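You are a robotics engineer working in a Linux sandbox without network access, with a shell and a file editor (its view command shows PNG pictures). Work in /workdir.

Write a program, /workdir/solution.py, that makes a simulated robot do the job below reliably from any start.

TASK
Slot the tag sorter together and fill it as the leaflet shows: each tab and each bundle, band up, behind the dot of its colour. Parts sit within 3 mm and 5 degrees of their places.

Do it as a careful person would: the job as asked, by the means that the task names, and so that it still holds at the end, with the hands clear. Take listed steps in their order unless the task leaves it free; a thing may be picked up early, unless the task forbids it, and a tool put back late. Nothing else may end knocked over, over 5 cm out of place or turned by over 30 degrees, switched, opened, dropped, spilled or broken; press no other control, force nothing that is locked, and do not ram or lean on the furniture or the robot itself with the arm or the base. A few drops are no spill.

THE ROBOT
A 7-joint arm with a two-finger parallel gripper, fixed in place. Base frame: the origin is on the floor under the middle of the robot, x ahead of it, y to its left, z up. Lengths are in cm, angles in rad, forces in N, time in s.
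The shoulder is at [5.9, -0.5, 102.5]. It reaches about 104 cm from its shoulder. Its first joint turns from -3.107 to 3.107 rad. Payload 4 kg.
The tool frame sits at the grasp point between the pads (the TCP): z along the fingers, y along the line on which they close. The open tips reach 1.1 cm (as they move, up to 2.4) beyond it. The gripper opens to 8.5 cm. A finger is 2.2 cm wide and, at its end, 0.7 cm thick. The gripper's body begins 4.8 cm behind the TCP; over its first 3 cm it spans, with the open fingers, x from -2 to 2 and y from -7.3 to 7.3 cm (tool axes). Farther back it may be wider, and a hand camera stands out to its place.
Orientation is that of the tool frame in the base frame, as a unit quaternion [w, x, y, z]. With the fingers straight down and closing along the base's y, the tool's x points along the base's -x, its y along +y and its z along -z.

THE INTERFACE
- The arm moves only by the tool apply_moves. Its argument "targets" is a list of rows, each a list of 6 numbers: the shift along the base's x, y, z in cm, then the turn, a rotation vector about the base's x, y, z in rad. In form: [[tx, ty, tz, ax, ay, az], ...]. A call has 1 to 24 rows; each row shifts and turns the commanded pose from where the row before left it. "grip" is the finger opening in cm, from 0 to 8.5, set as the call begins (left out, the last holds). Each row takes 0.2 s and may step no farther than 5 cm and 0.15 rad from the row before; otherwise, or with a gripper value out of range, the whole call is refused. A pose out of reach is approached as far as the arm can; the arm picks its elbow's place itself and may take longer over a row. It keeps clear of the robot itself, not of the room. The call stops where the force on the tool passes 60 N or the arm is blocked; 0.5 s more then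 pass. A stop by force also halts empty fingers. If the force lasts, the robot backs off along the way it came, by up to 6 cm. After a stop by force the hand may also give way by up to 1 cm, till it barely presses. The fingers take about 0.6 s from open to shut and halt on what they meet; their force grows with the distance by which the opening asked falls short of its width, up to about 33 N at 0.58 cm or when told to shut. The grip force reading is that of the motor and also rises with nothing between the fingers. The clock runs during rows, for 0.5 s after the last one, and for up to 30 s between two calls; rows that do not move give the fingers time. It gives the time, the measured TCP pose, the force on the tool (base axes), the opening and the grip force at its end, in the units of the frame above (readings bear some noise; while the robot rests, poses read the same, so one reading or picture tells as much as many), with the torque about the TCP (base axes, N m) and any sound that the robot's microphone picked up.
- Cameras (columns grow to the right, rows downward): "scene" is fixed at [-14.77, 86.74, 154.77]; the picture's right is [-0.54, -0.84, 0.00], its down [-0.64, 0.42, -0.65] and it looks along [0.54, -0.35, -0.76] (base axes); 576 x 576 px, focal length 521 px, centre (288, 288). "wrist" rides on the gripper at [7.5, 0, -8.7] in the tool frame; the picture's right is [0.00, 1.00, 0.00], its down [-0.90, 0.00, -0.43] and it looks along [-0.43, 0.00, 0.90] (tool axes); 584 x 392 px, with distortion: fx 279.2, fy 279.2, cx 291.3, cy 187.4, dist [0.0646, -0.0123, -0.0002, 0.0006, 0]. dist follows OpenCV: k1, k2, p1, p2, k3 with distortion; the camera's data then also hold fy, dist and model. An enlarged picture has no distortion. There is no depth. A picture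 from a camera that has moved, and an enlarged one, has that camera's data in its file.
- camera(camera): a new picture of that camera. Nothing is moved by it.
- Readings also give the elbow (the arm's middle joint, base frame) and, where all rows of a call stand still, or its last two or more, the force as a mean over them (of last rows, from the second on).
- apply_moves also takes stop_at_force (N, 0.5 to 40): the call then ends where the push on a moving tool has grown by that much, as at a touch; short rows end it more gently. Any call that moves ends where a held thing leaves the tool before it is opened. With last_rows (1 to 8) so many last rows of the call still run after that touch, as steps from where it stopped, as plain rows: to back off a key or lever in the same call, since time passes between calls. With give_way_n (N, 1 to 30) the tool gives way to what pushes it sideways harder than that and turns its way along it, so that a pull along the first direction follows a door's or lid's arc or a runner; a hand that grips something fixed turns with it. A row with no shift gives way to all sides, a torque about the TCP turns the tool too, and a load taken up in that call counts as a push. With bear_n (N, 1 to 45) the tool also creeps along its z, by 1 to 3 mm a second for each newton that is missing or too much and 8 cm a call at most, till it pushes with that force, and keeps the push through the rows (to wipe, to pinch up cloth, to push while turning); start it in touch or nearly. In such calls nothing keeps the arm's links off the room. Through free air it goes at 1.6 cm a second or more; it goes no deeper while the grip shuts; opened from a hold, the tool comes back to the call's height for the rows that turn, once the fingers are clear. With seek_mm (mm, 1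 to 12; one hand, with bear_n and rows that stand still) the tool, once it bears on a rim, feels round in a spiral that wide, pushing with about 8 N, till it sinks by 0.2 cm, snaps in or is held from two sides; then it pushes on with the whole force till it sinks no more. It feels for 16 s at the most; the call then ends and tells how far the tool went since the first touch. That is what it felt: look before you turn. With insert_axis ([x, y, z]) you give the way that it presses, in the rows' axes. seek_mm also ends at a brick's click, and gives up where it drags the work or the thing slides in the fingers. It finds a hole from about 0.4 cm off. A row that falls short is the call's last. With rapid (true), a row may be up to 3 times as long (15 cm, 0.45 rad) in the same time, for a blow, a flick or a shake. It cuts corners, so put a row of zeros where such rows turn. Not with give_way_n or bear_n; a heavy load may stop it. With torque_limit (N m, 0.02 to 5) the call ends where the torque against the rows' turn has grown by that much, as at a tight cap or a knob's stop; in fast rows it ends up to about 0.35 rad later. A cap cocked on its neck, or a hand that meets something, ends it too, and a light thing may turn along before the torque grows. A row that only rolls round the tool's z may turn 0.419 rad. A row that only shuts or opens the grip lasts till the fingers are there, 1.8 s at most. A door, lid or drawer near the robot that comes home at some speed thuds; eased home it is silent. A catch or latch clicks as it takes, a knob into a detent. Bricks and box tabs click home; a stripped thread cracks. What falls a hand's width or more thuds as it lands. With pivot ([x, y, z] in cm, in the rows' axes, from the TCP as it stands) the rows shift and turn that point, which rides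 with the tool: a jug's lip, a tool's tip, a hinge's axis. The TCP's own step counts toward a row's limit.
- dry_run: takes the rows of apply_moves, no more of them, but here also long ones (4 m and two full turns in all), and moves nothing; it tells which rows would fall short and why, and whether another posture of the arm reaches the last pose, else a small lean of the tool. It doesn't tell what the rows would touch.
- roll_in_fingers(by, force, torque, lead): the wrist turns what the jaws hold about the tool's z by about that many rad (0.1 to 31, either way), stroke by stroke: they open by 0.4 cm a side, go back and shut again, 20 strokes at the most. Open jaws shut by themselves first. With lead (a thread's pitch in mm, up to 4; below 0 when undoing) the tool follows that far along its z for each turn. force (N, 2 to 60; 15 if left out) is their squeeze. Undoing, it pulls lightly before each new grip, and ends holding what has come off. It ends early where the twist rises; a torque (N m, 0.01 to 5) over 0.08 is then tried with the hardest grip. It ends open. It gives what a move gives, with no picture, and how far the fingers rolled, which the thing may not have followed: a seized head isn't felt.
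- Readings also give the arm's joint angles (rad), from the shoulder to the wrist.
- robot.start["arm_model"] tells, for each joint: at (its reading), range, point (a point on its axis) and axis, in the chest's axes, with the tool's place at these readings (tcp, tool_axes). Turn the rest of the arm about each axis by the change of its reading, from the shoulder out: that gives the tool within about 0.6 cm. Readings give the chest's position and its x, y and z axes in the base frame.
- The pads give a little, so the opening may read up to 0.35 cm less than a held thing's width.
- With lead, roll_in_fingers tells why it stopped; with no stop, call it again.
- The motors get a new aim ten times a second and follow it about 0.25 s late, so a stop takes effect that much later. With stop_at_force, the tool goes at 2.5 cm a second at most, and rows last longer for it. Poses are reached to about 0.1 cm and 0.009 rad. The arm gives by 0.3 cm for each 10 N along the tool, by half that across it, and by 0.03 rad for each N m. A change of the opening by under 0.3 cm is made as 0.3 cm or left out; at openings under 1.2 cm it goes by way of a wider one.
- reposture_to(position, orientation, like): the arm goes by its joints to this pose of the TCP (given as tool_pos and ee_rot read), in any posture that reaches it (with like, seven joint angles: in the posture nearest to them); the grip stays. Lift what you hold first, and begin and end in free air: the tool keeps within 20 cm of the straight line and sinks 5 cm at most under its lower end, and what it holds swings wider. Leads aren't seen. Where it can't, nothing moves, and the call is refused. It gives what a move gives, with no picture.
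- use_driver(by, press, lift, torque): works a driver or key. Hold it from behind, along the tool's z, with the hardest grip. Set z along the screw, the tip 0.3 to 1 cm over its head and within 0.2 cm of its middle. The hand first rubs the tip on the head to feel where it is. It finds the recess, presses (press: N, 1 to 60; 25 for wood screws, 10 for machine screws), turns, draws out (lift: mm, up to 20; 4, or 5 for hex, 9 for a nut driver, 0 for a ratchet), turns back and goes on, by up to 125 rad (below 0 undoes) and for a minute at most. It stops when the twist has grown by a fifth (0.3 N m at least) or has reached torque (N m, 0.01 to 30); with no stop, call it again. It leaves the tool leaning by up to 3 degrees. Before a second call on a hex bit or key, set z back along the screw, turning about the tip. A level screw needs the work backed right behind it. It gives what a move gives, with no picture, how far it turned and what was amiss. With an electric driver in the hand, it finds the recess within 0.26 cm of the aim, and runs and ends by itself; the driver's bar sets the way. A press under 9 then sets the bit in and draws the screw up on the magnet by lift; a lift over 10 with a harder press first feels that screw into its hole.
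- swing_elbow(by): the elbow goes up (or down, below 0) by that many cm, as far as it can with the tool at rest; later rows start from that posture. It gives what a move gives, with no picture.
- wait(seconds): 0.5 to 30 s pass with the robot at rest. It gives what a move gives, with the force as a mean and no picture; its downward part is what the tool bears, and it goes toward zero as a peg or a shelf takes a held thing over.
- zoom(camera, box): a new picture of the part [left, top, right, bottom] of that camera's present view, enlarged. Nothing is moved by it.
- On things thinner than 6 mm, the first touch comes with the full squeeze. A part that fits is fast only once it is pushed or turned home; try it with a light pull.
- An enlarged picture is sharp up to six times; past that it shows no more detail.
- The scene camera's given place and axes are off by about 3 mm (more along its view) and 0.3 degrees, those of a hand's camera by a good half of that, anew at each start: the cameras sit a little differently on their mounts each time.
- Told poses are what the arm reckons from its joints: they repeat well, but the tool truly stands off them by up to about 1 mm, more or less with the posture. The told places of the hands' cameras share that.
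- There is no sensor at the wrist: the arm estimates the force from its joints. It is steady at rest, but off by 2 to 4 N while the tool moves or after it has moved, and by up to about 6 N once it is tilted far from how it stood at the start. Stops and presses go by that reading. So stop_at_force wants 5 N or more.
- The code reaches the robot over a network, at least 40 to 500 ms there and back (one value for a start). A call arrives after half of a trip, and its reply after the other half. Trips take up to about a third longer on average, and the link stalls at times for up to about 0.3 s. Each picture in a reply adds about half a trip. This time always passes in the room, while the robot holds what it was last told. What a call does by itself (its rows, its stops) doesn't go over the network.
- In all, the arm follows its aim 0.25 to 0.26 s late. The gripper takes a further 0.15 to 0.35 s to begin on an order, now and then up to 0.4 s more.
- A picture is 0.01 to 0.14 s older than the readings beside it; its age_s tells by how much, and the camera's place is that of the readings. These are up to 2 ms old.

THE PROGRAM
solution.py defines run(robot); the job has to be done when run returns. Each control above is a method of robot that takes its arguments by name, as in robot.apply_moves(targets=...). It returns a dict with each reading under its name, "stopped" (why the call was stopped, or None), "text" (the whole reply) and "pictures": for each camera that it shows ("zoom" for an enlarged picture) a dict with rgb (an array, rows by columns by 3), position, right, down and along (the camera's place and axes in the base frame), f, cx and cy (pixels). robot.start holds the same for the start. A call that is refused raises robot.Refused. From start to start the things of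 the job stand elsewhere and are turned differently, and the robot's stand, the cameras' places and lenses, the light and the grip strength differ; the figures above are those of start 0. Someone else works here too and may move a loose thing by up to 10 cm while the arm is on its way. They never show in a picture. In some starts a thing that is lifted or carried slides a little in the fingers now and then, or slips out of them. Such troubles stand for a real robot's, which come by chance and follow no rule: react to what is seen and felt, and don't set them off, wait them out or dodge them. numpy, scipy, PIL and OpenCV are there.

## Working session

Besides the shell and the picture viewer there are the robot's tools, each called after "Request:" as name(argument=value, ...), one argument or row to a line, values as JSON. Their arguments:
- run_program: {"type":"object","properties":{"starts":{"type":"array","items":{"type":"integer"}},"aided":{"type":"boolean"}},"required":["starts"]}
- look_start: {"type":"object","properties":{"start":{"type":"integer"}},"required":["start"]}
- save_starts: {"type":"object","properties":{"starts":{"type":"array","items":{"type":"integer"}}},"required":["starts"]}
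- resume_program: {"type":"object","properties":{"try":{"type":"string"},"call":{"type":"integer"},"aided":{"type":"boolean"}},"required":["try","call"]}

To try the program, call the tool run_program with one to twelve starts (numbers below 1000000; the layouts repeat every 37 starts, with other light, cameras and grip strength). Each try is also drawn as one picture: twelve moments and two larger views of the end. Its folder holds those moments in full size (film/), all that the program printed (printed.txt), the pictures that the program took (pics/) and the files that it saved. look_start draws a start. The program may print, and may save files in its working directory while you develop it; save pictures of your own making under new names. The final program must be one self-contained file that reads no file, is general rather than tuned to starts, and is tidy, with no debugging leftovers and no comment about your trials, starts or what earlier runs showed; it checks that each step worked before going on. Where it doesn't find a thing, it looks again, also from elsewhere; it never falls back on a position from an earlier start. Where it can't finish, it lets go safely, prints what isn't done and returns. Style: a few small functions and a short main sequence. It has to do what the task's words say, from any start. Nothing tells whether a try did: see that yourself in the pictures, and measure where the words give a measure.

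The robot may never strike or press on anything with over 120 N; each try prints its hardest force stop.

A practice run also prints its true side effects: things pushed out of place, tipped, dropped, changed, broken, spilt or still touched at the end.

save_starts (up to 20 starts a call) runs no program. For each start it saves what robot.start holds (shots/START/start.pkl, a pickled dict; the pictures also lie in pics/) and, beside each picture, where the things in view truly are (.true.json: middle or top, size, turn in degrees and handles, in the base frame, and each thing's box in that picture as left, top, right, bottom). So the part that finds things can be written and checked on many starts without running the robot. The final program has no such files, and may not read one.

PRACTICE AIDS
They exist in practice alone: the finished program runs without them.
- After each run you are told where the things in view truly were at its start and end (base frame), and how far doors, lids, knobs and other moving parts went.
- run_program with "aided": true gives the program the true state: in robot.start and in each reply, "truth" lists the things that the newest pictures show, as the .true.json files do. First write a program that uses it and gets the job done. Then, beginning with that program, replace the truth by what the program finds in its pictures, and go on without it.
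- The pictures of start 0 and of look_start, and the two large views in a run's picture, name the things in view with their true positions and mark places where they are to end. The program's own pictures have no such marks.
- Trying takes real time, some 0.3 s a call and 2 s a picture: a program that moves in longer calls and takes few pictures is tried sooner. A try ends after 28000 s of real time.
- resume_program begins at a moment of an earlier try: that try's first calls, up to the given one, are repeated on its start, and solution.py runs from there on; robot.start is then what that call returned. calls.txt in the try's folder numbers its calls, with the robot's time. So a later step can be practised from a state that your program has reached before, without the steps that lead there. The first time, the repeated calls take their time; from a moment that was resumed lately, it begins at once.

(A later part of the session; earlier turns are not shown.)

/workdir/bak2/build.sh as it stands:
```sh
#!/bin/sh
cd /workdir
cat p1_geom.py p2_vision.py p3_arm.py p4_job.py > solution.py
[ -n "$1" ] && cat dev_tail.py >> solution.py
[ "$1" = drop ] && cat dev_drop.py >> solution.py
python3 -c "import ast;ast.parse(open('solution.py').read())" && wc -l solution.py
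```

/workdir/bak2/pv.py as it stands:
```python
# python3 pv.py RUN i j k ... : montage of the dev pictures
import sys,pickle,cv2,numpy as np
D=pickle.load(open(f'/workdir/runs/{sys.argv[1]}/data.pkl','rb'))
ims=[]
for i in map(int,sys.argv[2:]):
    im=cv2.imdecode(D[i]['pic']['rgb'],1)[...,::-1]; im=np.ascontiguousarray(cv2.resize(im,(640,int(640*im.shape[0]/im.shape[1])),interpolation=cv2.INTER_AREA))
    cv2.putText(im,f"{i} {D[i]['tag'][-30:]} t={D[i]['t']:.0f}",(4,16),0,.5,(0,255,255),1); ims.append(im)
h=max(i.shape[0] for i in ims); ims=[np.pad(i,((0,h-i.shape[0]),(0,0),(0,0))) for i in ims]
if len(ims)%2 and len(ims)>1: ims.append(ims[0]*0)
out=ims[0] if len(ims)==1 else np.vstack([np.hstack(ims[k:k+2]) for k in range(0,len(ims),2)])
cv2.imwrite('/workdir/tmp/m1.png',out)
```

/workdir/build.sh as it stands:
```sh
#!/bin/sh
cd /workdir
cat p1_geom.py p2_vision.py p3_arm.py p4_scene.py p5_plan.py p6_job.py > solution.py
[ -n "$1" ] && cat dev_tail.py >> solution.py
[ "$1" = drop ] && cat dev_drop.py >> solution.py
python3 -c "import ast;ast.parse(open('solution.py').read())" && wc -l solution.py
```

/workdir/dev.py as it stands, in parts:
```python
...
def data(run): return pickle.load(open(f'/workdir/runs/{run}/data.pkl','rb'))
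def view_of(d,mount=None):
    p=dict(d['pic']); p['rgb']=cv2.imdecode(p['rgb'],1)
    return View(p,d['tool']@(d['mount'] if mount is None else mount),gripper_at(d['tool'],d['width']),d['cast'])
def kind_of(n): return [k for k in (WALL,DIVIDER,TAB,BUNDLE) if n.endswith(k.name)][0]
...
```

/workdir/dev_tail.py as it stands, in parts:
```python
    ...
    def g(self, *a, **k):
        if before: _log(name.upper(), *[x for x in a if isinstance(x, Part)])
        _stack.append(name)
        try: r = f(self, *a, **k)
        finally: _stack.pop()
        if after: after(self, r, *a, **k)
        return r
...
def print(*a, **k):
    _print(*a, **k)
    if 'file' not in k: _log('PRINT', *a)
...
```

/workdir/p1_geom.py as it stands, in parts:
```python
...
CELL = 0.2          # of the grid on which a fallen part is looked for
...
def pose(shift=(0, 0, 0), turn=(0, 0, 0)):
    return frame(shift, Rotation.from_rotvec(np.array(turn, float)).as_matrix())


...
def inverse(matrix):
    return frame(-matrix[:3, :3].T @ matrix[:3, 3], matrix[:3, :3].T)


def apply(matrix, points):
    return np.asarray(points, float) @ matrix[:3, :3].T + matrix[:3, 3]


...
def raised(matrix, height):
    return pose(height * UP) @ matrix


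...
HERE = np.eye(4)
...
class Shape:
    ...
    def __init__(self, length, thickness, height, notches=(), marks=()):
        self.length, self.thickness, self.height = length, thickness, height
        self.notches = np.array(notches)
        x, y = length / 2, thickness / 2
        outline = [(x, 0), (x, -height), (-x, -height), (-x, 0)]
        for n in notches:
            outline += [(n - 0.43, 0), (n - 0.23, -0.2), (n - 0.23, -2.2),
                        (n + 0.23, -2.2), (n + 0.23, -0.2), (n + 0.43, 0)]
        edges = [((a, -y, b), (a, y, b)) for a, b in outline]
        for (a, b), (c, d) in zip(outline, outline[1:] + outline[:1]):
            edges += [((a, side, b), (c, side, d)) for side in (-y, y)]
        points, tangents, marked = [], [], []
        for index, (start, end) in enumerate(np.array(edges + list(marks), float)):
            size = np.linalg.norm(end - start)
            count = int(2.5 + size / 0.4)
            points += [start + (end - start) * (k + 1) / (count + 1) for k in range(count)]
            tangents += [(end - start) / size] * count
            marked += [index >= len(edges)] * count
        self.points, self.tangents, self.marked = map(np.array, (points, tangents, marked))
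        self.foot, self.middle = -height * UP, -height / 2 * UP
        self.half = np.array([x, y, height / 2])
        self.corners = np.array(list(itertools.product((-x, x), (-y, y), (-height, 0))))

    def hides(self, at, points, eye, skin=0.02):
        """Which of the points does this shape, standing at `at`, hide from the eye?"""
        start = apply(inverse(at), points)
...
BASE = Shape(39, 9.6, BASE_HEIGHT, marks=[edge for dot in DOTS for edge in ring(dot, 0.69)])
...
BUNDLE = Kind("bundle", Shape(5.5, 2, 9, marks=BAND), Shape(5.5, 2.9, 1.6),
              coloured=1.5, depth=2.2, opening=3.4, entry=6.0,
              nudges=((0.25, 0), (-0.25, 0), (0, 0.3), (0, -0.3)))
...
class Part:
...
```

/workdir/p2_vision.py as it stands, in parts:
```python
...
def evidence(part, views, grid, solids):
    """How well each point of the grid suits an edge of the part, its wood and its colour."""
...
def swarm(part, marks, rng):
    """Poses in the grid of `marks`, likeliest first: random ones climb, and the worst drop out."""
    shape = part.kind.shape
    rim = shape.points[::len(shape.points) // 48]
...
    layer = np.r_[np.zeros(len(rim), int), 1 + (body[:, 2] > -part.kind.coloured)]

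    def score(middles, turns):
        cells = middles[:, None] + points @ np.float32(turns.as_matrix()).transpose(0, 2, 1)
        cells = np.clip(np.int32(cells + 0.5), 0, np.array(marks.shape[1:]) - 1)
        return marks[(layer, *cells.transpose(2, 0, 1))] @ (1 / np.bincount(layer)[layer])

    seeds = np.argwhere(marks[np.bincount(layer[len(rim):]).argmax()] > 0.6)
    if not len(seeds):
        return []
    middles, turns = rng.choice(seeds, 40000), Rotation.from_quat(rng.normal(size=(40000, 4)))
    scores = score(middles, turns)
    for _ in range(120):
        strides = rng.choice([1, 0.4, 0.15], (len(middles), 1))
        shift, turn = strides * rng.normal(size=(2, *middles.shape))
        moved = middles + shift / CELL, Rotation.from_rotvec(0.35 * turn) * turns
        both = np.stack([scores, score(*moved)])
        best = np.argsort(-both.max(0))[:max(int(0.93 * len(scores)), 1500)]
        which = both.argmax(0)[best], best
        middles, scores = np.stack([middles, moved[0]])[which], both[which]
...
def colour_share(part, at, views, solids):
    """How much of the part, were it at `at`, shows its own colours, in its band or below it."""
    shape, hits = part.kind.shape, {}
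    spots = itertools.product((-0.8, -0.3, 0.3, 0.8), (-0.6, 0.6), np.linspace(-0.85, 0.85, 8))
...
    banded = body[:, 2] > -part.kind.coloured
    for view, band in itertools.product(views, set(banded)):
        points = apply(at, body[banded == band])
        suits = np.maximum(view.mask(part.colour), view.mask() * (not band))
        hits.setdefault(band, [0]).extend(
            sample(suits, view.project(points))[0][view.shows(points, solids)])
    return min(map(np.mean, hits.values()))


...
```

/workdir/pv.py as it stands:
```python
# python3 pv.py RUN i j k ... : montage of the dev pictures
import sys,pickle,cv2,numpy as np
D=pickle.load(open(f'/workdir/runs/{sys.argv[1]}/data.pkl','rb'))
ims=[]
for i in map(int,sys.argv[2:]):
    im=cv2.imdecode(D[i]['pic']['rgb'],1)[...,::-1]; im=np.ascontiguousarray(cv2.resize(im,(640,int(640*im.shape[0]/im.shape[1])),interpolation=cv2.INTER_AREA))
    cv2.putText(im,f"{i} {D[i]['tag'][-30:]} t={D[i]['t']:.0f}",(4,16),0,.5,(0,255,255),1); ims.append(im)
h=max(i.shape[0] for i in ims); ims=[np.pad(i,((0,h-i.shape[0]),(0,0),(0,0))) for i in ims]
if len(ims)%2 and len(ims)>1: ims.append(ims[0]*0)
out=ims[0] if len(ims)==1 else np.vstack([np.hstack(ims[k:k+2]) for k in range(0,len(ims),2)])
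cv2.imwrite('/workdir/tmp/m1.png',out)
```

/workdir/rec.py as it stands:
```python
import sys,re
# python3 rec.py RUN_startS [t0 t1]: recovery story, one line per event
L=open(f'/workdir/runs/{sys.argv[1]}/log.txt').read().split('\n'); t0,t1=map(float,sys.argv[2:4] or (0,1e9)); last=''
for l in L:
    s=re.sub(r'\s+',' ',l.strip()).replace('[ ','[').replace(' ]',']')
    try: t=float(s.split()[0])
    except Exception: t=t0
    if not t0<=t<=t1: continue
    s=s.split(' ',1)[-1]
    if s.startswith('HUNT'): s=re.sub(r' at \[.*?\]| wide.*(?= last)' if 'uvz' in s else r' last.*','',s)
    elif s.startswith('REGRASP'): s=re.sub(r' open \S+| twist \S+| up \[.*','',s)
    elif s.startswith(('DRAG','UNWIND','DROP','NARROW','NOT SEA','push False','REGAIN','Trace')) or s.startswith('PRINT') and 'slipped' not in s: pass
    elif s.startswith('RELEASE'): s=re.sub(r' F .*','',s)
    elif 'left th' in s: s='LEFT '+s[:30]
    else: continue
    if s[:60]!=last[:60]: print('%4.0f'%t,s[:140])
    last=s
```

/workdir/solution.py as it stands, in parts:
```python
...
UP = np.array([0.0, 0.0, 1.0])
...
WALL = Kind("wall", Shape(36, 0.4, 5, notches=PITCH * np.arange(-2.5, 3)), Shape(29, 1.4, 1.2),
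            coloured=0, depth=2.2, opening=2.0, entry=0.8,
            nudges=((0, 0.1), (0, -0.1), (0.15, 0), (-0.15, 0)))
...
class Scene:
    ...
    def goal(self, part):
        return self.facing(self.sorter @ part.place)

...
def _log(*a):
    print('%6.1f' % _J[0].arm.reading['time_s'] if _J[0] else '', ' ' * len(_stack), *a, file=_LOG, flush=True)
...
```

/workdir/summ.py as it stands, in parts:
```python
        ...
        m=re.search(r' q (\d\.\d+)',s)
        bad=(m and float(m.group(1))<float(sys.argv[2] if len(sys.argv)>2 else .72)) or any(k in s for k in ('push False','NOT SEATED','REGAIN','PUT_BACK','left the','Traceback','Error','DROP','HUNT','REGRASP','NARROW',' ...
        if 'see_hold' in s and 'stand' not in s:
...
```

Request:
run_program(
  starts=[32,14,16,34,36,44],
)

```text
start 32: the program ran to its end; ended at 893 s after 583 calls; force stops 0; side effects: none; picture: runs/024_start32/film.png
truly, at the start (base frame, cm): long wall middle [43.5, 48.4, 77.1], turned -45.0 degrees; long wall middle [46.3, 51.3, 77.1], turned -45.0 degrees; divider middle [13.6, 53.6, 77.4], turned -45.0 degrees; divider middle [7.4, 59.8, 77.4], turned -45.0 degrees; divider middle [16.7, 56.7, 77.4], turned -45.0 degrees; divider middle [10.5, 62.9, 77.4], turned -45.0 degrees; divider middle [19.8, 59.8, 77.4], turned -45.0 degrees; divider middle [13.6, 66.0, 77.4], turned -45.0 degrees; blue size tab middle [35.6, 33.7, 76.2], turned -65.0 degrees; blue tag bundle middle [59.0, 16.1, 79.1], turned -45.0 degrees; yellow size tab middle [21.9, 45.3, 76.6], turned -45.0 degrees; yellow tag bundle middle [62.9, 20.1, 79.1], turned -45.0 degrees; red size tab middle [40.3, 26.9, 76.6], turned -45.0 degrees; red tag bundle middle [55.0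, 12.2, 79.1], turned -45.0 degrees; green size tab middle [26.5, 40.7, 76.6], turned -45.0 degrees; green tag bundle middle [52.9, 22.2, 79.1], turned -45.0 degrees
truly, at the end (base frame, cm): long wall middle [36.5, 41.5, 78.1], turned -45.0 degrees; long wall middle [39.2, 44.2, 78.1], turned -45.0 degrees; divider middle [26.2, 54.5, 79.2], turned -135.0 degrees; divider middle [35.5, 45.2, 79.2], turned -135.0 degrees; divider middle [30.9, 49.8, 79.2], turned -135.0 degrees; divider middle [44.9, 35.9, 79.2], turned -135.0 degrees; divider middle [40.2, 40.5, 79.2], turned -135.0 degrees; divider middle [49.5, 31.2, 79.2], turned -135.0 degrees; blue size tab middle [27.2, 50.8, 80.8], turned -45.0 degrees; blue tag bundle middle [28.5, 52.0, 80.9], turned -45.0 degrees; yellow size tab middle [31.8, 46.1, 80.8], turned -45.0 degrees; yellow tag bundle middle [33.2, 47.5, 80.9], turned -45.0 degrees; red size tab middle [36.5, 41.5, 80.8], turned -45.0 degrees; red tag bundle middle [37.8, 42.8, 80.9], turned -45.0 degrees; green size tab middle [41.2, 36.8, 80.8], turned -45.0 degrees; green tag bundle middle [42.5, 38.1, 80.9], turned -45.0 degrees
red bundle: it slipped out of the fingers
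The sorter is built and filled.

start 14: the program ran to its end; ended at 883 s after 510 calls; force stops 0; side effects: none; picture: runs/024_start14/film.png
truly, at the start (base frame, cm): long wall middle [43.5, 48.4, 77.1], turned -45.0 degrees; long wall middle [46.3, 51.3, 77.1], turned -45.0 degrees; divider middle [13.6, 53.6, 77.4], turned -45.0 degrees; divider middle [7.4, 59.8, 77.4], turned -45.0 degrees; divider middle [16.7, 56.7, 77.4], turned -45.0 degrees; divider middle [10.5, 62.9, 77.4], turned -45.0 degrees; divider middle [19.8, 59.8, 77.4], turned -45.0 degrees; divider middle [13.6, 66.0, 77.4], turned -45.0 degrees; blue size tab middle [35.7, 31.5, 76.6], turned -45.0 degrees; blue tag bundle middle [59.0, 16.1, 79.1], turned -45.0 degrees; yellow size tab middle [21.9, 45.3, 76.6], turned -45.0 degrees; yellow tag bundle middle [62.9, 20.1, 79.1], turned -45.0 degrees; red size tab middle [40.3, 26.9, 76.6], turned -45.0 degrees; red tag bundle middle [55.0, 12.2, 79.1], turned -45.0 degrees; green size tab middle [29.1, 40.7, 76.2], turned -60.0 degrees; green tag bundle middle [52.9, 22.2, 79.1], turned -45.0 degrees
truly, at the end (base frame, cm): long wall middle [36.5, 41.5, 78.1], turned -45.0 degrees; long wall middle [39.2, 44.2, 78.1], turned -45.0 degrees; divider middle [26.2, 54.5, 79.2], turned -135.0 degrees; divider middle [35.5, 45.2, 79.2], turned -135.0 degrees; divider middle [30.9, 49.9, 79.2], turned -135.0 degrees; divider middle [44.9, 35.9, 79.2], turned -135.0 degrees; divider middle [40.2, 40.5, 79.2], turned -135.0 degrees; divider middle [49.5, 31.2, 79.2], turned -135.0 degrees; blue size tab middle [27.2, 50.8, 80.8], turned -45.0 degrees; blue tag bundle middle [28.5, 52.2, 80.9], turned -45.0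 degrees; yellow size tab middle [31.9, 46.2, 80.8], turned -45.0 degrees; yellow tag bundle middle [33.2, 47.6, 80.9], turned -45.0 degrees; red size tab middle [36.5, 41.5, 80.8], turned -45.0 degrees; red tag bundle middle [37.9, 42.9, 80.9], turned -45.0 degrees; green size tab middle [41.2, 36.8, 80.8], turned -45.0 degrees; green tag bundle middle [42.5, 38.2, 80.9], turned -45.0 degrees
The sorter is built and filled.

start 16: the program ran to its end; ended at 1174 s after 803 calls; force stops 0; side effects: none; picture: runs/024_start16/film.png
truly, at the start (base frame, cm): long wall middle [47.0, 52.0, 77.1], turned -45.0 degrees; long wall middle [49.8, 54.8, 77.1], turned -45.0 degrees; divider middle [17.1, 57.1, 77.4], turned -45.0 degrees; divider middle [10.9, 63.3, 77.4], turned -45.0 degrees; divider middle [20.2, 60.2, 77.4], turned -45.0 degrees; divider middle [14.1, 66.4, 77.4], turned -45.0 degrees; divider middle [23.3, 63.4, 77.4], turned -45.0 degrees; divider middle [17.2, 69.5, 77.4], turned -45.0 degrees; blue size tab middle [39.2, 35.0, 76.6], turned -45.0 degrees; blue tag bundle middle [62.5, 19.7, 79.1], turned -45.0 degrees; yellow size tab middle [25.4, 48.8, 76.6], turned -45.0 degrees; yellow tag bundle middle [66.5, 23.6, 79.1], turned -45.0 degrees; red size tab middle [43.8, 30.4, 76.6], turned -45.0 degrees; red tag bundle middle [58.5, 15.7, 79.1], turned -45.0 degrees; green size tab middle [30.3, 46.6, 76.2], turned 86.0 degrees; green tag bundle middle [56.4, 25.7, 79.1], turned -45.0 degrees
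truly, at the end (base frame, cm): long wall middle [40.1, 45.0, 78.1], turned -45.0 degrees; long wall middle [42.8, 47.7, 78.1], turned -45.0 degrees; divider middle [29.8, 58.1, 79.2], turned -135.0 degrees; divider middle [39.1, 48.7, 79.2], turned -135.0 degrees; divider middle [34.4, 53.4, 79.2], turned -135.0 degrees; divider middle [48.4, 39.4, 79.2], turned -135.0 degrees; divider middle [43.7, 44.1, 79.2], turned -135.0 degrees; divider middle [53.1, 34.7, 79.2], turned -135.0 degrees; blue size tab middle [30.7, 54.4, 80.8], turned -45.0 degrees; blue tag bundle middle [32.1, 55.7, 80.9], turned -45.0 degrees; yellow size tab middle [35.4, 49.7, 80.8], turned -45.0 degrees; yellow tag bundle middle [36.8, 51.1, 80.9], turned -45.0 degrees; red size tab middle [40.0, 45.1, 80.8], turned -45.0 degrees; red tag bundle middle [41.3, 46.4, 80.9], turned -45.0 degrees; green size tab middle [44.7, 40.3, 80.8], turned 135.0 degrees; green tag bundle middle [46.1, 41.8, 80.9], turned -45.0 degrees
divider: it slipped out of the fingers
purple bundle: it slipped out of the fingers
blue bundle: it slipped out of the fingers
The sorter is built and filled.

start 34: the program ran to its end; ended at 716 s after 520 calls; force stops 0; side effects: none; picture: runs/024_start34/film.png
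truly, at the start (base frame, cm): long wall middle [39.9, 52.0, 77.1], turned -45.0 degrees; long wall middle [42.8, 54.8, 77.1], turned -45.0 degrees; divider middle [10.0, 57.1, 77.4], turned -45.0 degrees; divider middle [3.9, 63.3, 77.4], turned -45.0 degrees; divider middle [13.1, 60.2, 77.4], turned -45.0 degrees; divider middle [7.0, 66.4, 77.4], turned -45.0 degrees; divider middle [16.3, 63.4, 77.4], turned -45.0 degrees; divider middle [10.1, 69.5, 77.4], turned -45.0 degrees; blue size tab middle [32.2, 35.0, 76.6], turned -45.0 degrees; blue tag bundle middle [55.4, 19.7, 79.1], turned -45.0 degrees; yellow size tab middle [16.0, 49.1, 76.2], turned -48.0 degrees; yellow tag bundle middle [59.4, 23.6, 79.1], turned -45.0 degrees; red size tab middle [36.8, 30.4, 76.6], turned -45.0 degrees; red tag bundle middle [51.5, 15.7, 79.1], turned -45.0 degrees; green size tab middle [23.0, 44.2, 76.6], turned -45.0 degrees; green tag bundle middle [49.4, 25.7, 79.1], turned -45.0 degrees
truly, at the end (base frame, cm): long wall middle [33.0, 45.1, 78.1], turned -45.0 degrees; long wall middle [35.7, 47.8, 78.1], turned -45.0 degrees; divider middle [22.6, 58.1, 79.2], turned -135.0 degrees; divider middle [32.0, 48.8, 79.2], turned -135.0 degrees; divider middle [27.3, 53.4, 79.2], turned -135.0 degrees; divider middle [41.3, 39.4, 79.2], turned -135.0 degrees; divider middle [36.6, 44.1, 79.2], turned -135.0 degrees; divider middle [46.0, 34.7, 79.2], turned -135.0 degrees; blue size tab middle [23.6, 54.5, 80.8], turned -45.0 degrees; blue tag bundle middle [25.1, 55.7, 80.9], turned -45.0 degrees; yellow size tab middle [28.4, 49.7, 80.8], turned -45.0 degrees; yellow tag bundle middle [29.7, 51.1, 80.9], turned -45.0 degrees; red size tab middle [33.0, 45.1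, 80.8], turned -45.0 degrees; red tag bundle middle [34.4, 46.5, 80.9], turned -45.0 degrees; green size tab middle [37.6, 40.4, 80.8], turned -45.0 degrees; green tag bundle middle [38.9, 41.6, 80.9], turned -45.0 degrees
The sorter is built and filled.

start 36: the program ran to its end; ended at 917 s after 667 calls; force stops 0; side effects: none; picture: runs/024_start36/film.png
truly, at the start (base frame, cm): long wall middle [50.6, 48.4, 77.1], turned -45.0 degrees; long wall middle [53.4, 51.3, 77.1], turned -45.0 degrees; divider middle [20.6, 53.6, 77.4], turned -45.0 degrees; divider middle [14.5, 59.8, 77.4], turned -45.0 degrees; divider middle [23.8, 56.7, 77.4], turned -45.0 degrees; divider middle [17.6, 62.9, 77.4], turned -45.0 degrees; divider middle [26.9, 59.8, 77.4], turned -45.0 degrees; divider middle [20.7, 66.0, 77.4], turned -45.0 degrees; blue size tab middle [42.8, 31.5, 76.6], turned -45.0 degrees; blue tag bundle middle [66.0, 16.1, 79.1], turned -45.0 degrees; yellow size tab middle [29.3, 42.6, 76.2], turned 89.0 degrees; yellow tag bundle middle [70.0, 20.1, 79.1], turned -45.0 degrees; red size tab middle [47.4, 26.9, 76.6], turned -45.0 degrees; red tag bundle middle [62.1, 12.2, 79.1], turned -45.0 degrees; green size tab middle [33.6, 40.7, 76.6], turned -45.0 degrees; green tag bundle middle [60.0, 22.2, 79.1], turned -45.0 degrees
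truly, at the end (base frame, cm): long wall middle [43.6, 41.5, 78.1], turned -45.0 degrees; long wall middle [46.3, 44.2, 78.1], turned -45.0 degrees; divider middle [33.3, 54.5, 79.2], turned -135.0 degrees; divider middle [42.6, 45.2, 79.2], turned -135.0 degrees; divider middle [38.0, 49.8, 79.2], turned -135.0 degrees; divider middle [52.0, 35.8, 79.2], turned -135.0 degrees; divider middle [47.3, 40.5, 79.2], turned -135.0 degrees; divider middle [56.6, 31.2, 79.2], turned -135.0 degrees; blue size tab middle [34.3, 50.8, 80.8], turned -45.0 degrees; blue tag bundle middle [35.7, 52.1, 80.9], turned -45.0 degrees; yellow size tab middle [38.9, 46.2, 80.8], turned 135.0 degrees; yellow tag bundle middle [40.2, 47.5, 80.9], turned -45.0 degrees; red size tab middle [43.5, 41.5, 80.8], turned -45.0 degrees; red tag bundle middle [45.0, 42.8, 80.9], turned -45.0 degrees; green size tab middle [48.3, 36.8, 80.8], turned -45.0 degrees; green tag bundle middle [49.7, 38.2, 80.9], turned -45.0 degrees
divider: it slipped out of the fingers
divider: it slipped out of the fingers
The sorter is built and filled.

start 44: the program ran to its end; ended at 693 s after 510 calls; force stops 0; side effects: none; picture: runs/024_start44/film.png
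truly, at the start (base frame, cm): long wall middle [47.0, 44.9, 77.1], turned -45.0 degrees; long wall middle [49.8, 47.7, 77.1], turned -45.0 degrees; divider middle [17.1, 50.1, 77.4], turned -45.0 degrees; divider middle [10.9, 56.2, 77.4], turned -45.0 degrees; divider middle [20.2, 53.2, 77.4], turned -45.0 degrees; divider middle [14.1, 59.3, 77.4], turned -45.0 degrees; divider middle [23.3, 56.3, 77.4], turned -45.0 degrees; divider middle [17.2, 62.4, 77.4], turned -45.0 degrees; blue size tab middle [39.2, 27.9, 76.6], turned -45.0 degrees; blue tag bundle middle [62.5, 12.6, 79.1], turned -45.0 degrees; yellow size tab middle [25.4, 41.7, 76.6], turned -45.0 degrees; yellow tag bundle middle [66.5, 16.6, 79.1], turned -45.0 degrees; red size tab middle [43.8, 23.3, 76.6], turned -45.0 degrees; red tag bundle middle [58.5, 8.6, 79.1], turned -45.0 degrees; green size tab middle [30.0, 37.1, 76.6], turned -45.0 degrees; green tag bundle middle [56.4, 18.7, 79.1], turned -45.0 degrees
truly, at the end (base frame, cm): long wall middle [40.0, 38.0, 78.1], turned -45.0 degrees; long wall middle [42.7, 40.7, 78.1], turned -45.0 degrees; divider middle [29.7, 51.0, 79.2], turned -135.0 degrees; divider middle [39.1, 41.7, 79.2], turned -135.0 degrees; divider middle [34.4, 46.4, 79.2], turned -135.0 degrees; divider middle [48.4, 32.3, 79.2], turned -135.0 degrees; divider middle [43.7, 37.0, 79.2], turned -135.0 degrees; divider middle [53.1, 27.7, 79.2], turned -135.0 degrees; blue size tab middle [30.7, 47.3, 80.8], turned -45.0 degrees; blue tag bundle middle [31.9, 48.6, 80.9], turned -45.0 degrees; yellow size tab middle [35.4, 42.7, 80.8], turned -45.0 degrees; yellow tag bundle middle [36.7, 43.9, 80.9], turned -45.0 degrees; red size tab middle [40.1,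 38.0, 80.8], turned -45.0 degrees; red tag bundle middle [41.5, 39.4, 80.9], turned -45.0 degrees; green size tab middle [44.6, 33.4, 80.8], turned -45.0 degrees; green tag bundle middle [45.9, 34.7, 80.9], turned -45.0 degrees
The sorter is built and filled.
```

```bash
cd /workdir && ls runs/024_start16 | head -20; sed -i "s/'PUT_BACK'/'UNWIND','DRAG'/" summ.py; python3 summ.py 024 .72 9 | cut -c1-170
```

```text
calls.txt
data.pkl
film
film.png
log.txt
pics
printed.txt
solution.py
== 024_start14 882.7  cpu 31 s, 92 pictures
   divider | 199.7 fit see_hold pic 24 [ 0. -0.02 0.24 -0.01 0.01 -0.04] q 0.87
   divider | 287.3 fit see_hold pic 32 [ 0.01 -0.01 0.33 -0.01 -0. -0.04] q 0.61
   green tab | 561.4 NARROW 1.74
== 024_start16 1174.2  cpu 194 s, 172 pictures
   divider | 202.9 rows ['carry', 'move'] stopped in row 3: the held thing left th left [ 0.01 -0.01 -0.03] F [0.7, -0.6, 1.5] w 0.0 q [1.52, 0.902, 0.077, 0.911, -0.059,
   divider | 202.9 PRINT divider: it slipped out of the fingers
   divider | 260.1 HUNT divider at [-33.47 -9.44] pic 43 -> uvz [-33.33 -9.51 2.81] up [0. 0. 1.] wide [0.93 0.93 0.93] last [0.78 0.39]
   divider | 320.3 HUNT divider at [-33.33 -9.51] pic 55 -> uvz [-33.33 -9.48 2.8 ] up [ 0. -0. 1.] wide [0.93 0.93 0.93] last [0.78 0.38]
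   blue tab | 469.8 fit see_hold pic 72 [ 0. -0. 0.32 0.02 0.01 0.06] q 0.95
   green tab | 570.0 NARROW 1.74
   purple bundle | 613.5 rows ['carry', 'move'] stopped in row 3: the held thing left th left [-0.01 -0.04 -0.09] F [-0.1, -0.6, 2.2] w 0.0 q [0.377, 0.567, -0.099, 1.412
   purple bundle | 613.5 PRINT purple bundle: it slipped out of the fingers
   purple bundle | 639.0 HUNT purple bundle at [25.21 -9.46] pic 97 -> wide [0.39 0.38 0.37] last [0.53 0.56]
   ... total 19
== 024_start32 893.0  cpu 81 s, 116 pictures
   divider | 272.4 fit see_hold pic 36 [ 0.02 0.01 -1.03 -0. -0.03 0.07] q 0.98
   red bundle | 581.0 rows ['carry', 'move'] stopped in row 4: the held thing left th left [-0.03 0.03 0.07] F [-0.3, -0.1, -0.2] w 0.0 q [-0.056, 0.585, -0.508, 1.396, 0
   red bundle | 581.0 PRINT red bundle: it slipped out of the fingers
   red bundle | 654.4 HUNT red bundle at [33.8 -9.56] pic 83 -> uvz [33.9 -9.47 4.57] up [-0. 0. 1.] wide [0.93 0.92 0.92] last [0.6 0.61]
   red bundle | 724.1 HUNT red bundle at [33.9 -9.47] pic 95 -> uvz [33.9 -9.46 4.56] up [0. 0. 1.] wide [0.94 0.93 0.93] last [0.63 0.59]
   red bundle | 745.7 fit see_hold pic 96 [0.02 0.04 0.1 0.11 0.01 0.02] q 0.97
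   green bundle | 781.0 fit see_hold pic 100 [ 0.03 0.04 0.17 0.03 -0.03 -0.04] q 0.85
   yellow bundle | 839.8 fit measure pic 107 [ 0. 0. 0. -0.21 -0.01 0.01] q 0.70
== 024_start34 716.1  cpu 26 s, 92 pictures
   divider | 154.4 fit see_hold pic 24 [ 0.01 0. 0.37 -0.01 -0. -0.02] q 0.61
   divider | 195.9 fit see_hold pic 28 [ 0.01 -0. 0.18 -0. -0. -0.02] q 0.72
   divider | 231.8 fit see_hold pic 32 [ 0.01 -0.01 0.1 -0. 0. 0. ] q 0.73
   divider | 267.7 fit see_hold pic 36 [ 0. 0. 0.3 -0.01 0.01 0.01] q 0.99
== 024_start36 917.4  cpu 105 s, 140 pictures
   divider | 301.2 PRINT divider: it slipped out of the fingers
   divider | 361.5 HUNT divider at [-33.45 -0.71] pic 55 -> uvz [-33.43 -0.67 2.8 ] up [-0. -0. 1.] wide [0.93 0.91 0.91] last [0.68 0.35]
   divider | 420.1 HUNT divider at [-33.43 -0.67] pic 67 -> uvz [-33.44 -0.68 2.79] up [-0. -0. 1.] wide [0.93 0.92 0.92] last [0.73 0.33]
   divider | 431.3 rows ['take', 'move'] stopped in row 4: the held thing left th left [ 0.03 -0.04 0.06] F [-0.1, 1.0, -0.7] w 0.0 q [1.316, 1.093, -0.11, 0.749, 0.103, 
   divider | 431.3 PRINT divider: it slipped out of the fingers
   divider | 493.9 HUNT divider at [-33.44 -0.66] pic 79 -> uvz [-33.44 -0.66 2.75] up [-0. -0. 1.] wide [0.93 0.93 0.93] last [0.67 0.35]
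   divider | 554.2 HUNT divider at [-33.44 -0.66] pic 91 -> uvz [-33.45 -0.67 2.78] up [ 0. -0. 1.] wide [0.92 0.92 0.92] last [0.73 0.35]
   blue tab | 633.3 fit see_hold pic 100 [ 0. 0.01 0.72 -0.02 0.01 -0.01] q 0.69
   green tab | 649.7 fit measure pic 103 [0.04 0.04 0.14 0.02 0. 0.33] q 0.71
== 024_start44 692.5  cpu 26 s, 92 pictures
   divider | 225.8 fit see_hold pic 32 [ 0. -0.03 0.28 -0. 0.01 0.01] q 0.98
   divider | 298.1 fit see_hold pic 40 [ 0.01 -0.02 0.39 -0.01 -0. -0.03] q 0.58
   green bundle | 589.8 fit see_hold pic 76 [ 0.03 -0.03 0.78 0.04 -0.09 -0.04] q 0.71
```

```bash
cd /workdir && python3 rec.py 024_start16 600 1200 | head -20; grep -n "purple bundle" runs/024_start16/log.txt | head -12 | cut -c1-140; python3 pv.py 024_start16 92 93 94 97
```

```text
 614 LEFT rows ['carry', 'move'] stopped
 639 HUNT purple bundle at [25.21 -9.46] pic 97 -> wide [0.39 0.38 0.37]
 728 HUNT purple bundle pic 111 -> uvz [25.05 -9.53 4.55] up [0. -0. 1.] last [0.71 0.66]
 840 LEFT rows ['carry', 'move'] stopped
 905 HUNT blue bundle pic 135 -> uvz [26.2 -7.78 2.61] up [-0.01 -1. -0.01] last [0.66 0.27]
1002 HUNT blue bundle pic 151 -> uvz [26.2 -7.78 2.6] up [0. -1. -0.] last [0.62 0.27]
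1008 REGRASP w 5.5 skew 0.0 tilt 60->30 area 3.82 to uvz [24. 8. 4.5]
1048 RELEASE
1122 HUNT blue bundle pic 163 -> uvz [23.95 7.98 4.55] up [0. 0. 1.] last [0.75 0.52]
1171 PRINT The sorter is built and filled.
157: 598.6  INSTALL purple bundle
162: 613.5   PRINT purple bundle: it slipped out of the fingers
163: 613.5   RECOVER purple bundle
164: 639.0   HUNT purple bundle at [25.21 -9.46] pic 97 ->  wide [0.39 0.38 0.37] last [0.53 0.56]
167: 665.8  INSTALL purple bundle
168: 728.2   HUNT purple bundle at [25.12 -9.44] pic 111 -> uvz [25.05 -9.53  4.55] up [ 0. -0.  1.] wide [0.96 0.96 0.44] last [0.71 0.66]
```

View /workdir/tmp/m1.png

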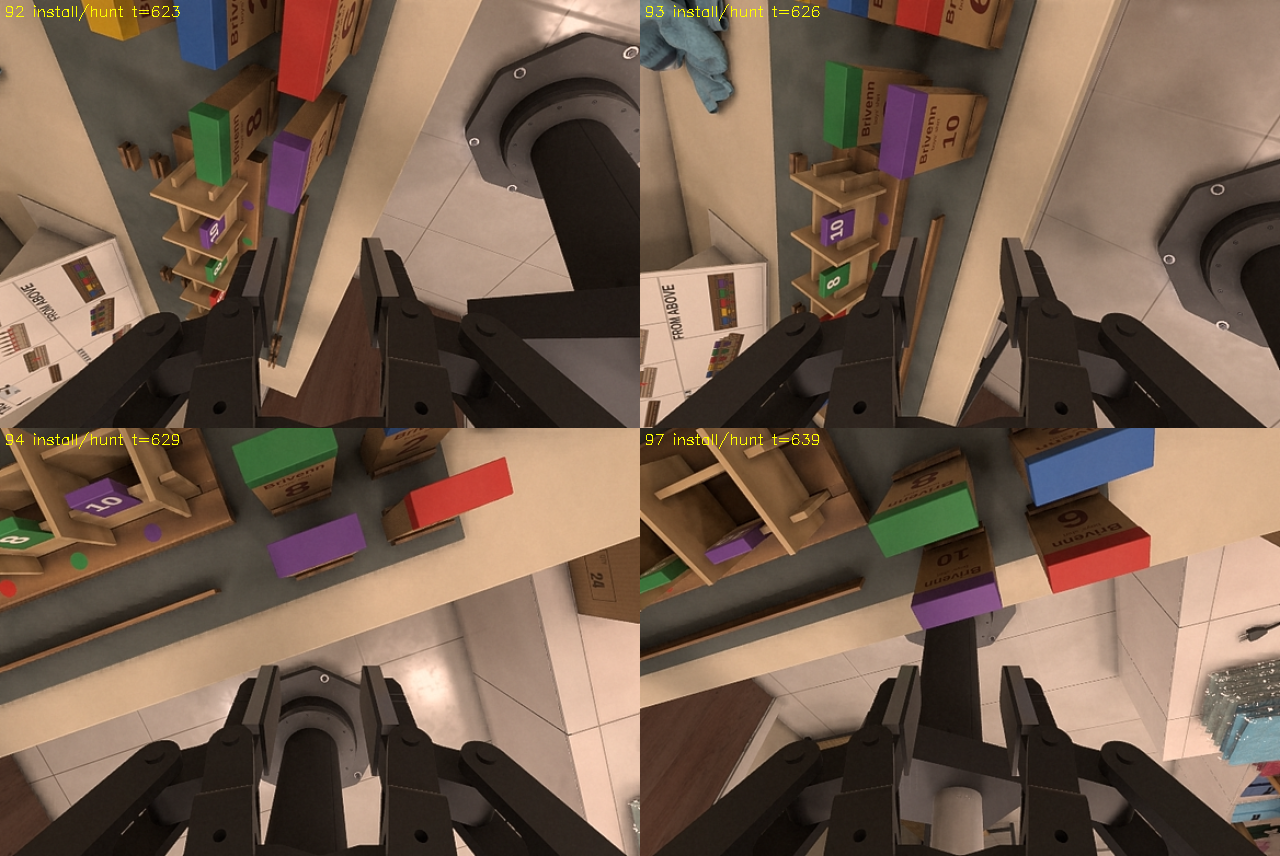

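```bash
cd /workdir && cat tmp/d10.py; cat tmp/d5.py | head -40; cat dev.py | head -30
```

```text
__name__='x'; exec(open('dev.py').read())
cases=pickle.load(open('tmp/cases.pkl','rb')); cache={}; P=pickle.load(open('tmp/poses.pkl','rb'))
def case(k):
    r,i,name=cases[k]
    if r not in cache: cache.clear(); cache[r]=data(r)
    D=cache[r]; d=D[i]; views=[view_of(x) for x in D[i-5:i+1]]; kind=kind_of(name); colour=name.split()[0] if ' ' in name else ''
    solids=[(BASE,d['sorter'])]+[(kind_of(n).shape,at) for n,at,se in d['parts'] if at is not None]
    return Part(kind,HERE,colour),views,pose(d['point']-1.8*UP),solids
if sys.argv[1]=='real':
  for k in map(int,sys.argv[2:]):
    part,views,c,solids=case(k); t=time.process_time(); sh=part.kind.shape
    R=find_fallen(part,views,c,solids,np.random.default_rng(1)); at=R[0][1]
    print(k,part,'%.0fs'%(time.process_time()-t),np.array([q for q,_ in R[:7]]),'err',(apply(at,sh.foot/2)-apply(P[k],sh.foot/2)),'z.z %.2f'%(at[:3,2]@P[k][:3,2]),flush=True)
if sys.argv[1]=='phantom':
  for k in map(int,sys.argv[2:]):
    part,views,c,solids=case(k); sh=part.kind.shape
    solids=solids+[(sh,P[k])]+[(kind_of(cases[j][2]).shape,P[j]) for j in range(k) if cases[j][0]==cases[k][0]]
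    R=find_fallen(part,views,c,solids,np.random.default_rng(1))
    print('phantom',k,part,np.array([q for q,_ in R[:4]]),'depth %.2f'%min(s.distance(a,[apply(R[0][1],sh.foot/2)]) for s,a in solids) if R else '',flush=True)
exec(open('dev.py').read()); exec(open('tmp/hunt.py').read())
cases=pickle.load(open('tmp/cases.pkl','rb')); cache={}
def case(k):
    r,i,name=cases[k]
    if r not in cache: cache.clear(); cache[r]=data(r)
    D=cache[r]; d=D[i]; views=[view_of(x) for x in D[i-5:i+1]]; kind=kind_of(name); colour=name.split()[0] if ' ' in name else ''
    solids=[(BASE,d['sorter'])]+[(kind_of(n).shape,at) for n,at,se in d['parts'] if at is not None]
    T=[np.array(x['centre']) for x in d['truth'] if x['name'].endswith(kind.name) and x['name'].startswith(colour)]
    T=[t for t in T if min(sh.distance(at,[t]) for sh,at in solids)>0]
    return kind,colour,views,d['point'],solids,T
if __name__=='__main__':
  for k in map(int,sys.argv[1:]):
    kind,colour,views,c,solids,T=case(k); t=time.time()
    G=guesses(kind,colour,views,c,solids,np.random.default_rng(0))
    e=np.array([min([np.linalg.norm(apply(at,kind.shape.foot/2)-t_) for t_ in T]+[99]) for _,at in G])
    print(k,cases[k][2],'%.0fs'%(time.time()-t),np.array([s for s,_ in G[:4]]),'err',e[:6],'first ok',np.flatnonzero(e<.5)[:1],flush=True)
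import pickle,sys,time
for f in ('p1_geom','p2_vision'): exec(open(f'/workdir/{f}.py').read())
np.set_printoptions(precision=2,suppress=True,linewidth=170)
def draw(view,pieces,at,blockers=(),floor=0,scale=1,im=None,col=(255,0,255)):
    o=Outline(view,pieces,at,blockers,floor)
    if im is None: im=cv2.resize(view.rgb.astype(np.uint8),None,fx=scale,fy=scale,interpolation=cv2.INTER_CUBIC)
    for p in view.project(apply(at,o.points)):
        q=(p+.5)*scale-.5; cv2.circle(im,(int(q[0]*16),int(q[1]*16)),12,col,-1,cv2.LINE_AA,4)
    return im
def d6(a,b):
    m=inverse(a)@b; return np.r_[m[:3,3],np.degrees(turn_of(m))]
def data(run): return pickle.load(open(f'/workdir/runs/{run}/data.pkl','rb'))
def view_of(d,mount=None):
    p=dict(d['pic']); p['rgb']=cv2.imdecode(p['rgb'],1)
    return View(p,d['tool']@(d['mount'] if mount is None else mount),gripper_at(d['tool'],d['width']),d['cast'])
def kind_of(n): return [k for k in (WALL,DIVIDER,TAB,BUNDLE) if n.endswith(k.name)][0]
def true_pose(x): return pose(np.array(x['centre'])+UP*kind_of(x['name']).shape.height/2,np.radians(x['yaw'])*UP)
def save(ims,cols=2,name='m1'):
    h=max(i.shape[0] for i in ims); w=max(i.shape[1] for i in ims)
    ims=[np.pad(i,((0,h-i.shape[0]),(0,w-i.shape[1]),(0,0))) for i in ims]
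    while len(ims)%cols: ims.append(ims[0]*0)
    cv2.imwrite(f'/workdir/tmp/{name}.png',np.vstack([np.hstack(ims[k:k+cols]) for k in range(0,len(ims),cols)])[...,::-1])
```

```bash
cd /workdir && python3 - <<'E'
s=open('p2_vision.py').read()
a='''    seeds = np.argwhere(marks[np.bincount(layer[len(rim):]).argmax()] > 0.6)
    if not len(seeds):
        return []
    middles, turns = rng.choice(seeds, 40000), Rotation.from_quat(rng.normal(size=(40000, 4)))
'''
b='''    seeds = np.argwhere(marks[layer.max()] > 0.6)
    if not len(seeds):
        return []
    turns = Rotation.from_quat(rng.normal(size=(40000, 4)))
    middles = rng.choice(seeds, 40000) - turns.apply(points[layer == layer.max()].mean(0))
'''
assert a in s
open('tmp/p2_old.py','w').write(s); open('p2_vision.py','w').write(s.replace(a,b))
E
cat > tmp/h1.py <<'E'
import re,glob
__name__='x'; exec(open('dev.py').read())
new=swarm; g={}; exec(open('p1_geom.py').read()+open('tmp/p2_old.py').read(),g); old=g['swarm']
n=0
for r in sorted(glob.glob('runs/02[1-4]_*')):
    try: L=open(r+'/log.txt').read()
    except Exception: continue
    H=re.findall(r'HUNT (\w+ bundle) at \[(.*?)\] pic (\d+) -> (?:uvz \[(.*?)\])?',L); seen=set()
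    if not H: continue
    D=data(r[5:]); mat=raised([x for x in D if x['parts'] and x['parts'][0][1] is not None][0]['sorter'],-1.8)
    for k,(name,pt,i,res) in enumerate(H):
        true=next((np.array(h[3].split(),float) for h in H[k:] if h[0]==name and h[3]),None)
        if name in seen or true is None: continue
        seen.add(name); n+=1
        if n%2!=int(sys.argv[1]): continue
        i=int(i)-6*bool(res); d=D[i]; views=[view_of(x) for x in D[i-5:i+1]]; part=Part(BUNDLE,HERE,name.split()[0])
        solids=[(BASE,d['sorter'])]+[(kind_of(m).shape,at) for m,at,se in d['parts'] if at is not None and m!=name]
        corner=mat@pose((*map(float,pt.split()),0))@pose((-13,-13,-1))
        grid=apply(corner,CELL*np.indices((130,130,58)).transpose(1,2,3,0)); marks=evidence(part,views,grid,solids); out=[]
        for f in (old,new):
            for seed in (0,1,2):
                G=f(part,marks,np.random.default_rng(seed))
                e=np.array([np.linalg.norm(apply(inverse(mat)@corner@at,BUNDLE.shape.middle)-true) for at in G])
                out.append('%d/%d'%((np.flatnonzero(e<.4).tolist()+[-1])[0],(e<.4).sum()))
        print(r[5:],name,'seeds',(marks[2]>.6).sum(),'old',out[:3],'new',out[3:],flush=True)
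E
(timeout 560 python3 tmp/h1.py 0 & timeout 560 python3 tmp/h1.py 1; wait) 2>&1 | tail -30
```

```text
021_start23 red bundle seeds 1109 old ['0/233', '1/179', '0/203'] new ['0/257', '1/228', '0/294']
021_start25 purple bundle seeds 3532 old ['0/20', '15/11', '624/3'] new ['1/109', '2/46', '70/13']
021_start25 yellow bundle seeds 4780 old ['0/159', '0/160', '0/145'] new ['0/169', '0/191', '0/198']
021_start25 green bundle seeds 2812 old ['0/138', '0/78', '0/54'] new ['0/287', '0/178', '0/72']
021_start26 purple bundle seeds 2014 old ['0/146', '11/132', '3/70'] new ['0/199', '10/175', '26/62']
021_start28 purple bundle seeds 980 old ['2/22', '0/38', '962/7'] new ['0/21', '27/15', '-1/0']
021_start29 red bundle seeds 4230 old ['4/3', '6/2', '25/1'] new ['0/43', '6/42', '62/21']
021_start28 green bundle seeds 4103 old ['2/12', '0/31', '7/16'] new ['0/106', '0/161', '20/65']
022_start33 purple bundle seeds 1791 old ['0/126', '15/115', '1/60'] new ['0/159', '2/147', '4/87']
021_start29 green bundle seeds 3947 old ['1/4', '0/6', '0/21'] new ['0/202', '0/256', '0/97']
024_start16 blue bundle seeds 1391 old ['0/321', '0/225', '3/128'] new ['0/403', '1/293', '1/175']
024_start16 purple bundle seeds 4860 old ['0/13', '0/19', '1284/5'] new ['0/208', '0/233', '229/145']
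024_start32 red bundle seeds 4303 old ['0/74', '0/117', '0/82'] new ['0/110', '0/156', '0/116']
```

```bash
cd /workdir && python3 - <<'E'
def sub(f,a,b):
    s=open(f).read(); assert s.count(a)==1,(f,a,s.count(a)); open(f,'w').write(s.replace(a,b))
import shutil; shutil.copy('p2_vision.py','tmp/p2_old.py')
sub('p2_vision.py','''    body = rng.uniform(-0.9, 0.9, (32, 3)) * shape.half + shape.middle
    points = np.float32(np.vstack([rim, body]) - shape.middle) / CELL
    layer = np.r_[np.zeros(len(rim), int), 1 + (body[:, 2] > -part.kind.coloured)]
''','''    points = np.float32(np.vstack([rim, shape.inside]) - shape.middle) / CELL
    layer = np.r_[np.zeros(len(rim), int), 1 + (shape.inside[:, 2] > -part.kind.coloured)]
''')
sub('p2_vision.py','''    shape, hits = part.kind.shape, {}
    spots = itertools.product((-0.8, -0.3, 0.3, 0.8), (-0.6, 0.6), np.linspace(-0.85, 0.85, 8))
    body = np.array(list(spots)) * shape.half + shape.middle
''','''    body, hits = part.kind.shape.inside, {}
''')
sub('p1_geom.py','''        self.corners = np.array(list(itertools.product((-x, x), (-y, y), (-height, 0))))
''','''        self.corners = np.array(list(itertools.product((-x, x), (-y, y), (-height, 0))))
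        spots = itertools.product((-0.8, -0.3, 0.3, 0.8), (-0.6, 0.6), np.linspace(-0.85, 0.85, 8))
        self.inside = self.middle + self.half * list(spots)
''')
E
sed -i 's/for f in (old,new):/for f in (new,):/' tmp/h1.py
(timeout 560 python3 tmp/h1.py 0 & timeout 560 python3 tmp/h1.py 1; wait) 2>&1 | tail -30
```

```text
021_start23 red bundle seeds 1109 old ['0/520', '0/484', '0/454'] new []
021_start25 purple bundle seeds 3532 old ['0/173', '0/166', '0/153'] new []
021_start25 green bundle seeds 2812 old ['0/334', '0/302', '0/320'] new []
021_start25 yellow bundle seeds 4780 old ['0/220', '0/218', '0/223'] new []
021_start26 purple bundle seeds 2014 old ['0/528', '0/493', '0/502'] new []
021_start28 purple bundle seeds 980 old ['0/146', '0/154', '0/153'] new []
021_start28 green bundle seeds 4103 old ['0/202', '0/235', '0/230'] new []
021_start29 red bundle seeds 4230 old ['1/105', '0/94', '0/96'] new []
021_start29 green bundle seeds 3947 old ['0/240', '0/237', '0/263'] new []
022_start33 purple bundle seeds 1791 old ['0/414', '0/428', '0/404'] new []
024_start16 blue bundle seeds 1391 old ['0/658', '0/663', '0/673'] new []
024_start16 purple bundle seeds 4860 old ['0/323', '0/316', '0/283'] new []
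024_start32 red bundle seeds 4303 old ['0/212', '0/207', '0/218'] new []
```

```bash
cd /workdir && (timeout 570 python3 tmp/d10.py real 0 2 4 6 8 10 12 14 16 18 20 & timeout 570 python3 tmp/d10.py real 1 3 5 7 9 11 13 15 17 19 21; wait) 2>&1 | sort -n | tail -30
```

```text
0 divider 38s [0.92 0.92 0.87] err [-0.  0.  0.] z.z 1.00
1 divider 28s [0.93 0.92 0.92] err [-3.12 -5.77 -2.01] z.z -0.52
2 divider 30s [0.95 0.95 0.94] err [-0. -0.  0.] z.z 1.00
3 divider 47s [0.95 0.94 0.94] err [ 0.  0. -0.] z.z 1.00
4 divider 22s [0.93 0.93 0.93] err [ 0. -0.  0.] z.z 1.00
5 divider 23s [0.93 0.93 0.93] err [0.01 0.01 0.  ] z.z 1.00
6 divider 37s [0.9  0.89 0.88] err [ 0.  0. -0.] z.z 1.00
7 divider 20s [0.91 0.91 0.9 ] err [-3.24 -7.57 -0.04] z.z -0.01
8 blue tab 15s [0.92 0.92 0.92] err [ 0.01 -0.    0.01] z.z 1.00
9 green bundle 41s [0.97 0.97 0.97] err [0. 0. 0.] z.z 1.00
10 yellow bundle 49s [0.93 0.93 0.93] err [-0. -0.  0.] z.z 1.00
11 divider 55s [0.91 0.91 0.9 ] err [-0.  0. -0.] z.z 1.00
12 divider 21s [0.95 0.94 0.94] err [-0. -0. -0.] z.z 1.00
13 divider 21s [0.89 0.89 0.89] err [ 0. -0.  0.] z.z 1.00
14 purple tab 19s [0.91 0.9  0.9 ] err [ 0.    0.   -0.01] z.z 1.00
15 yellow tab 18s [0.95 0.95 0.95] err [-0.01  0.02 -0.01] z.z 1.00
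16 green bundle 36s [0.94 0.94 0.94] err [-0.  0. -0.] z.z 1.00
17 divider 41s [0.92 0.92 0.91] err [ 0.  0. -0.] z.z 1.00
18 divider 23s [0.89 0.89 0.89] err [-0. -0. -0.] z.z 1.00
19 red tab 22s [0.92 0.92 0.89] err [-0. -0.  0.] z.z 1.00
20 yellow tab 19s [0.97 0.96 0.96] err [0. 0. 0.] z.z 1.00
21 yellow bundle 31s [0.94 0.94 0.93] err [-0. -0. -0.] z.z 1.00
```

```bash
cd /workdir && cat > dev_move.py <<'E'

# ======================= DEV: false beliefs, as if things had been moved
_r3 = np.random.default_rng(int(_t.time())); _done = set(); _carry3 = carry; _install3 = install
def carry(s, part, goal):
    if part.kind.name not in _done and _stack[-1] == 'fit_in' and _r3.random() < (0.6 if part.kind is WALL else 0.35):
        _done.add(part.kind.name); d = (*(_r3.choice([-1, 1], 2) * _r3.uniform(0.3, 3.5, 2)), 0); a = _r3.uniform(-0.2, 0.2)
        s.sorter = s.sorter @ pose(d, a * UP); goal = s.goal(part); _log('DROP fake base move', part, np.array(d), '%.2f' % a)
    return _carry3(s, part, goal)
def install(s, part):
    if part.kind not in _done and part.at is not None and _r3.random() < (0.6 if part.kind is WALL else 0.3):
        _done.add(part.kind); d = (*_r3.uniform(-6, 6, 2), 0); a = _r3.uniform(-0.4, 0.4)
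        part.at = part.at @ pose(d, a * UP); _log('DROP fake part move', part, np.array(d), '%.2f' % a)
    return _install3(s, part)
E
./build.sh dev && cat dev_move.py >> solution.py
```

```text
1721 solution.py
```

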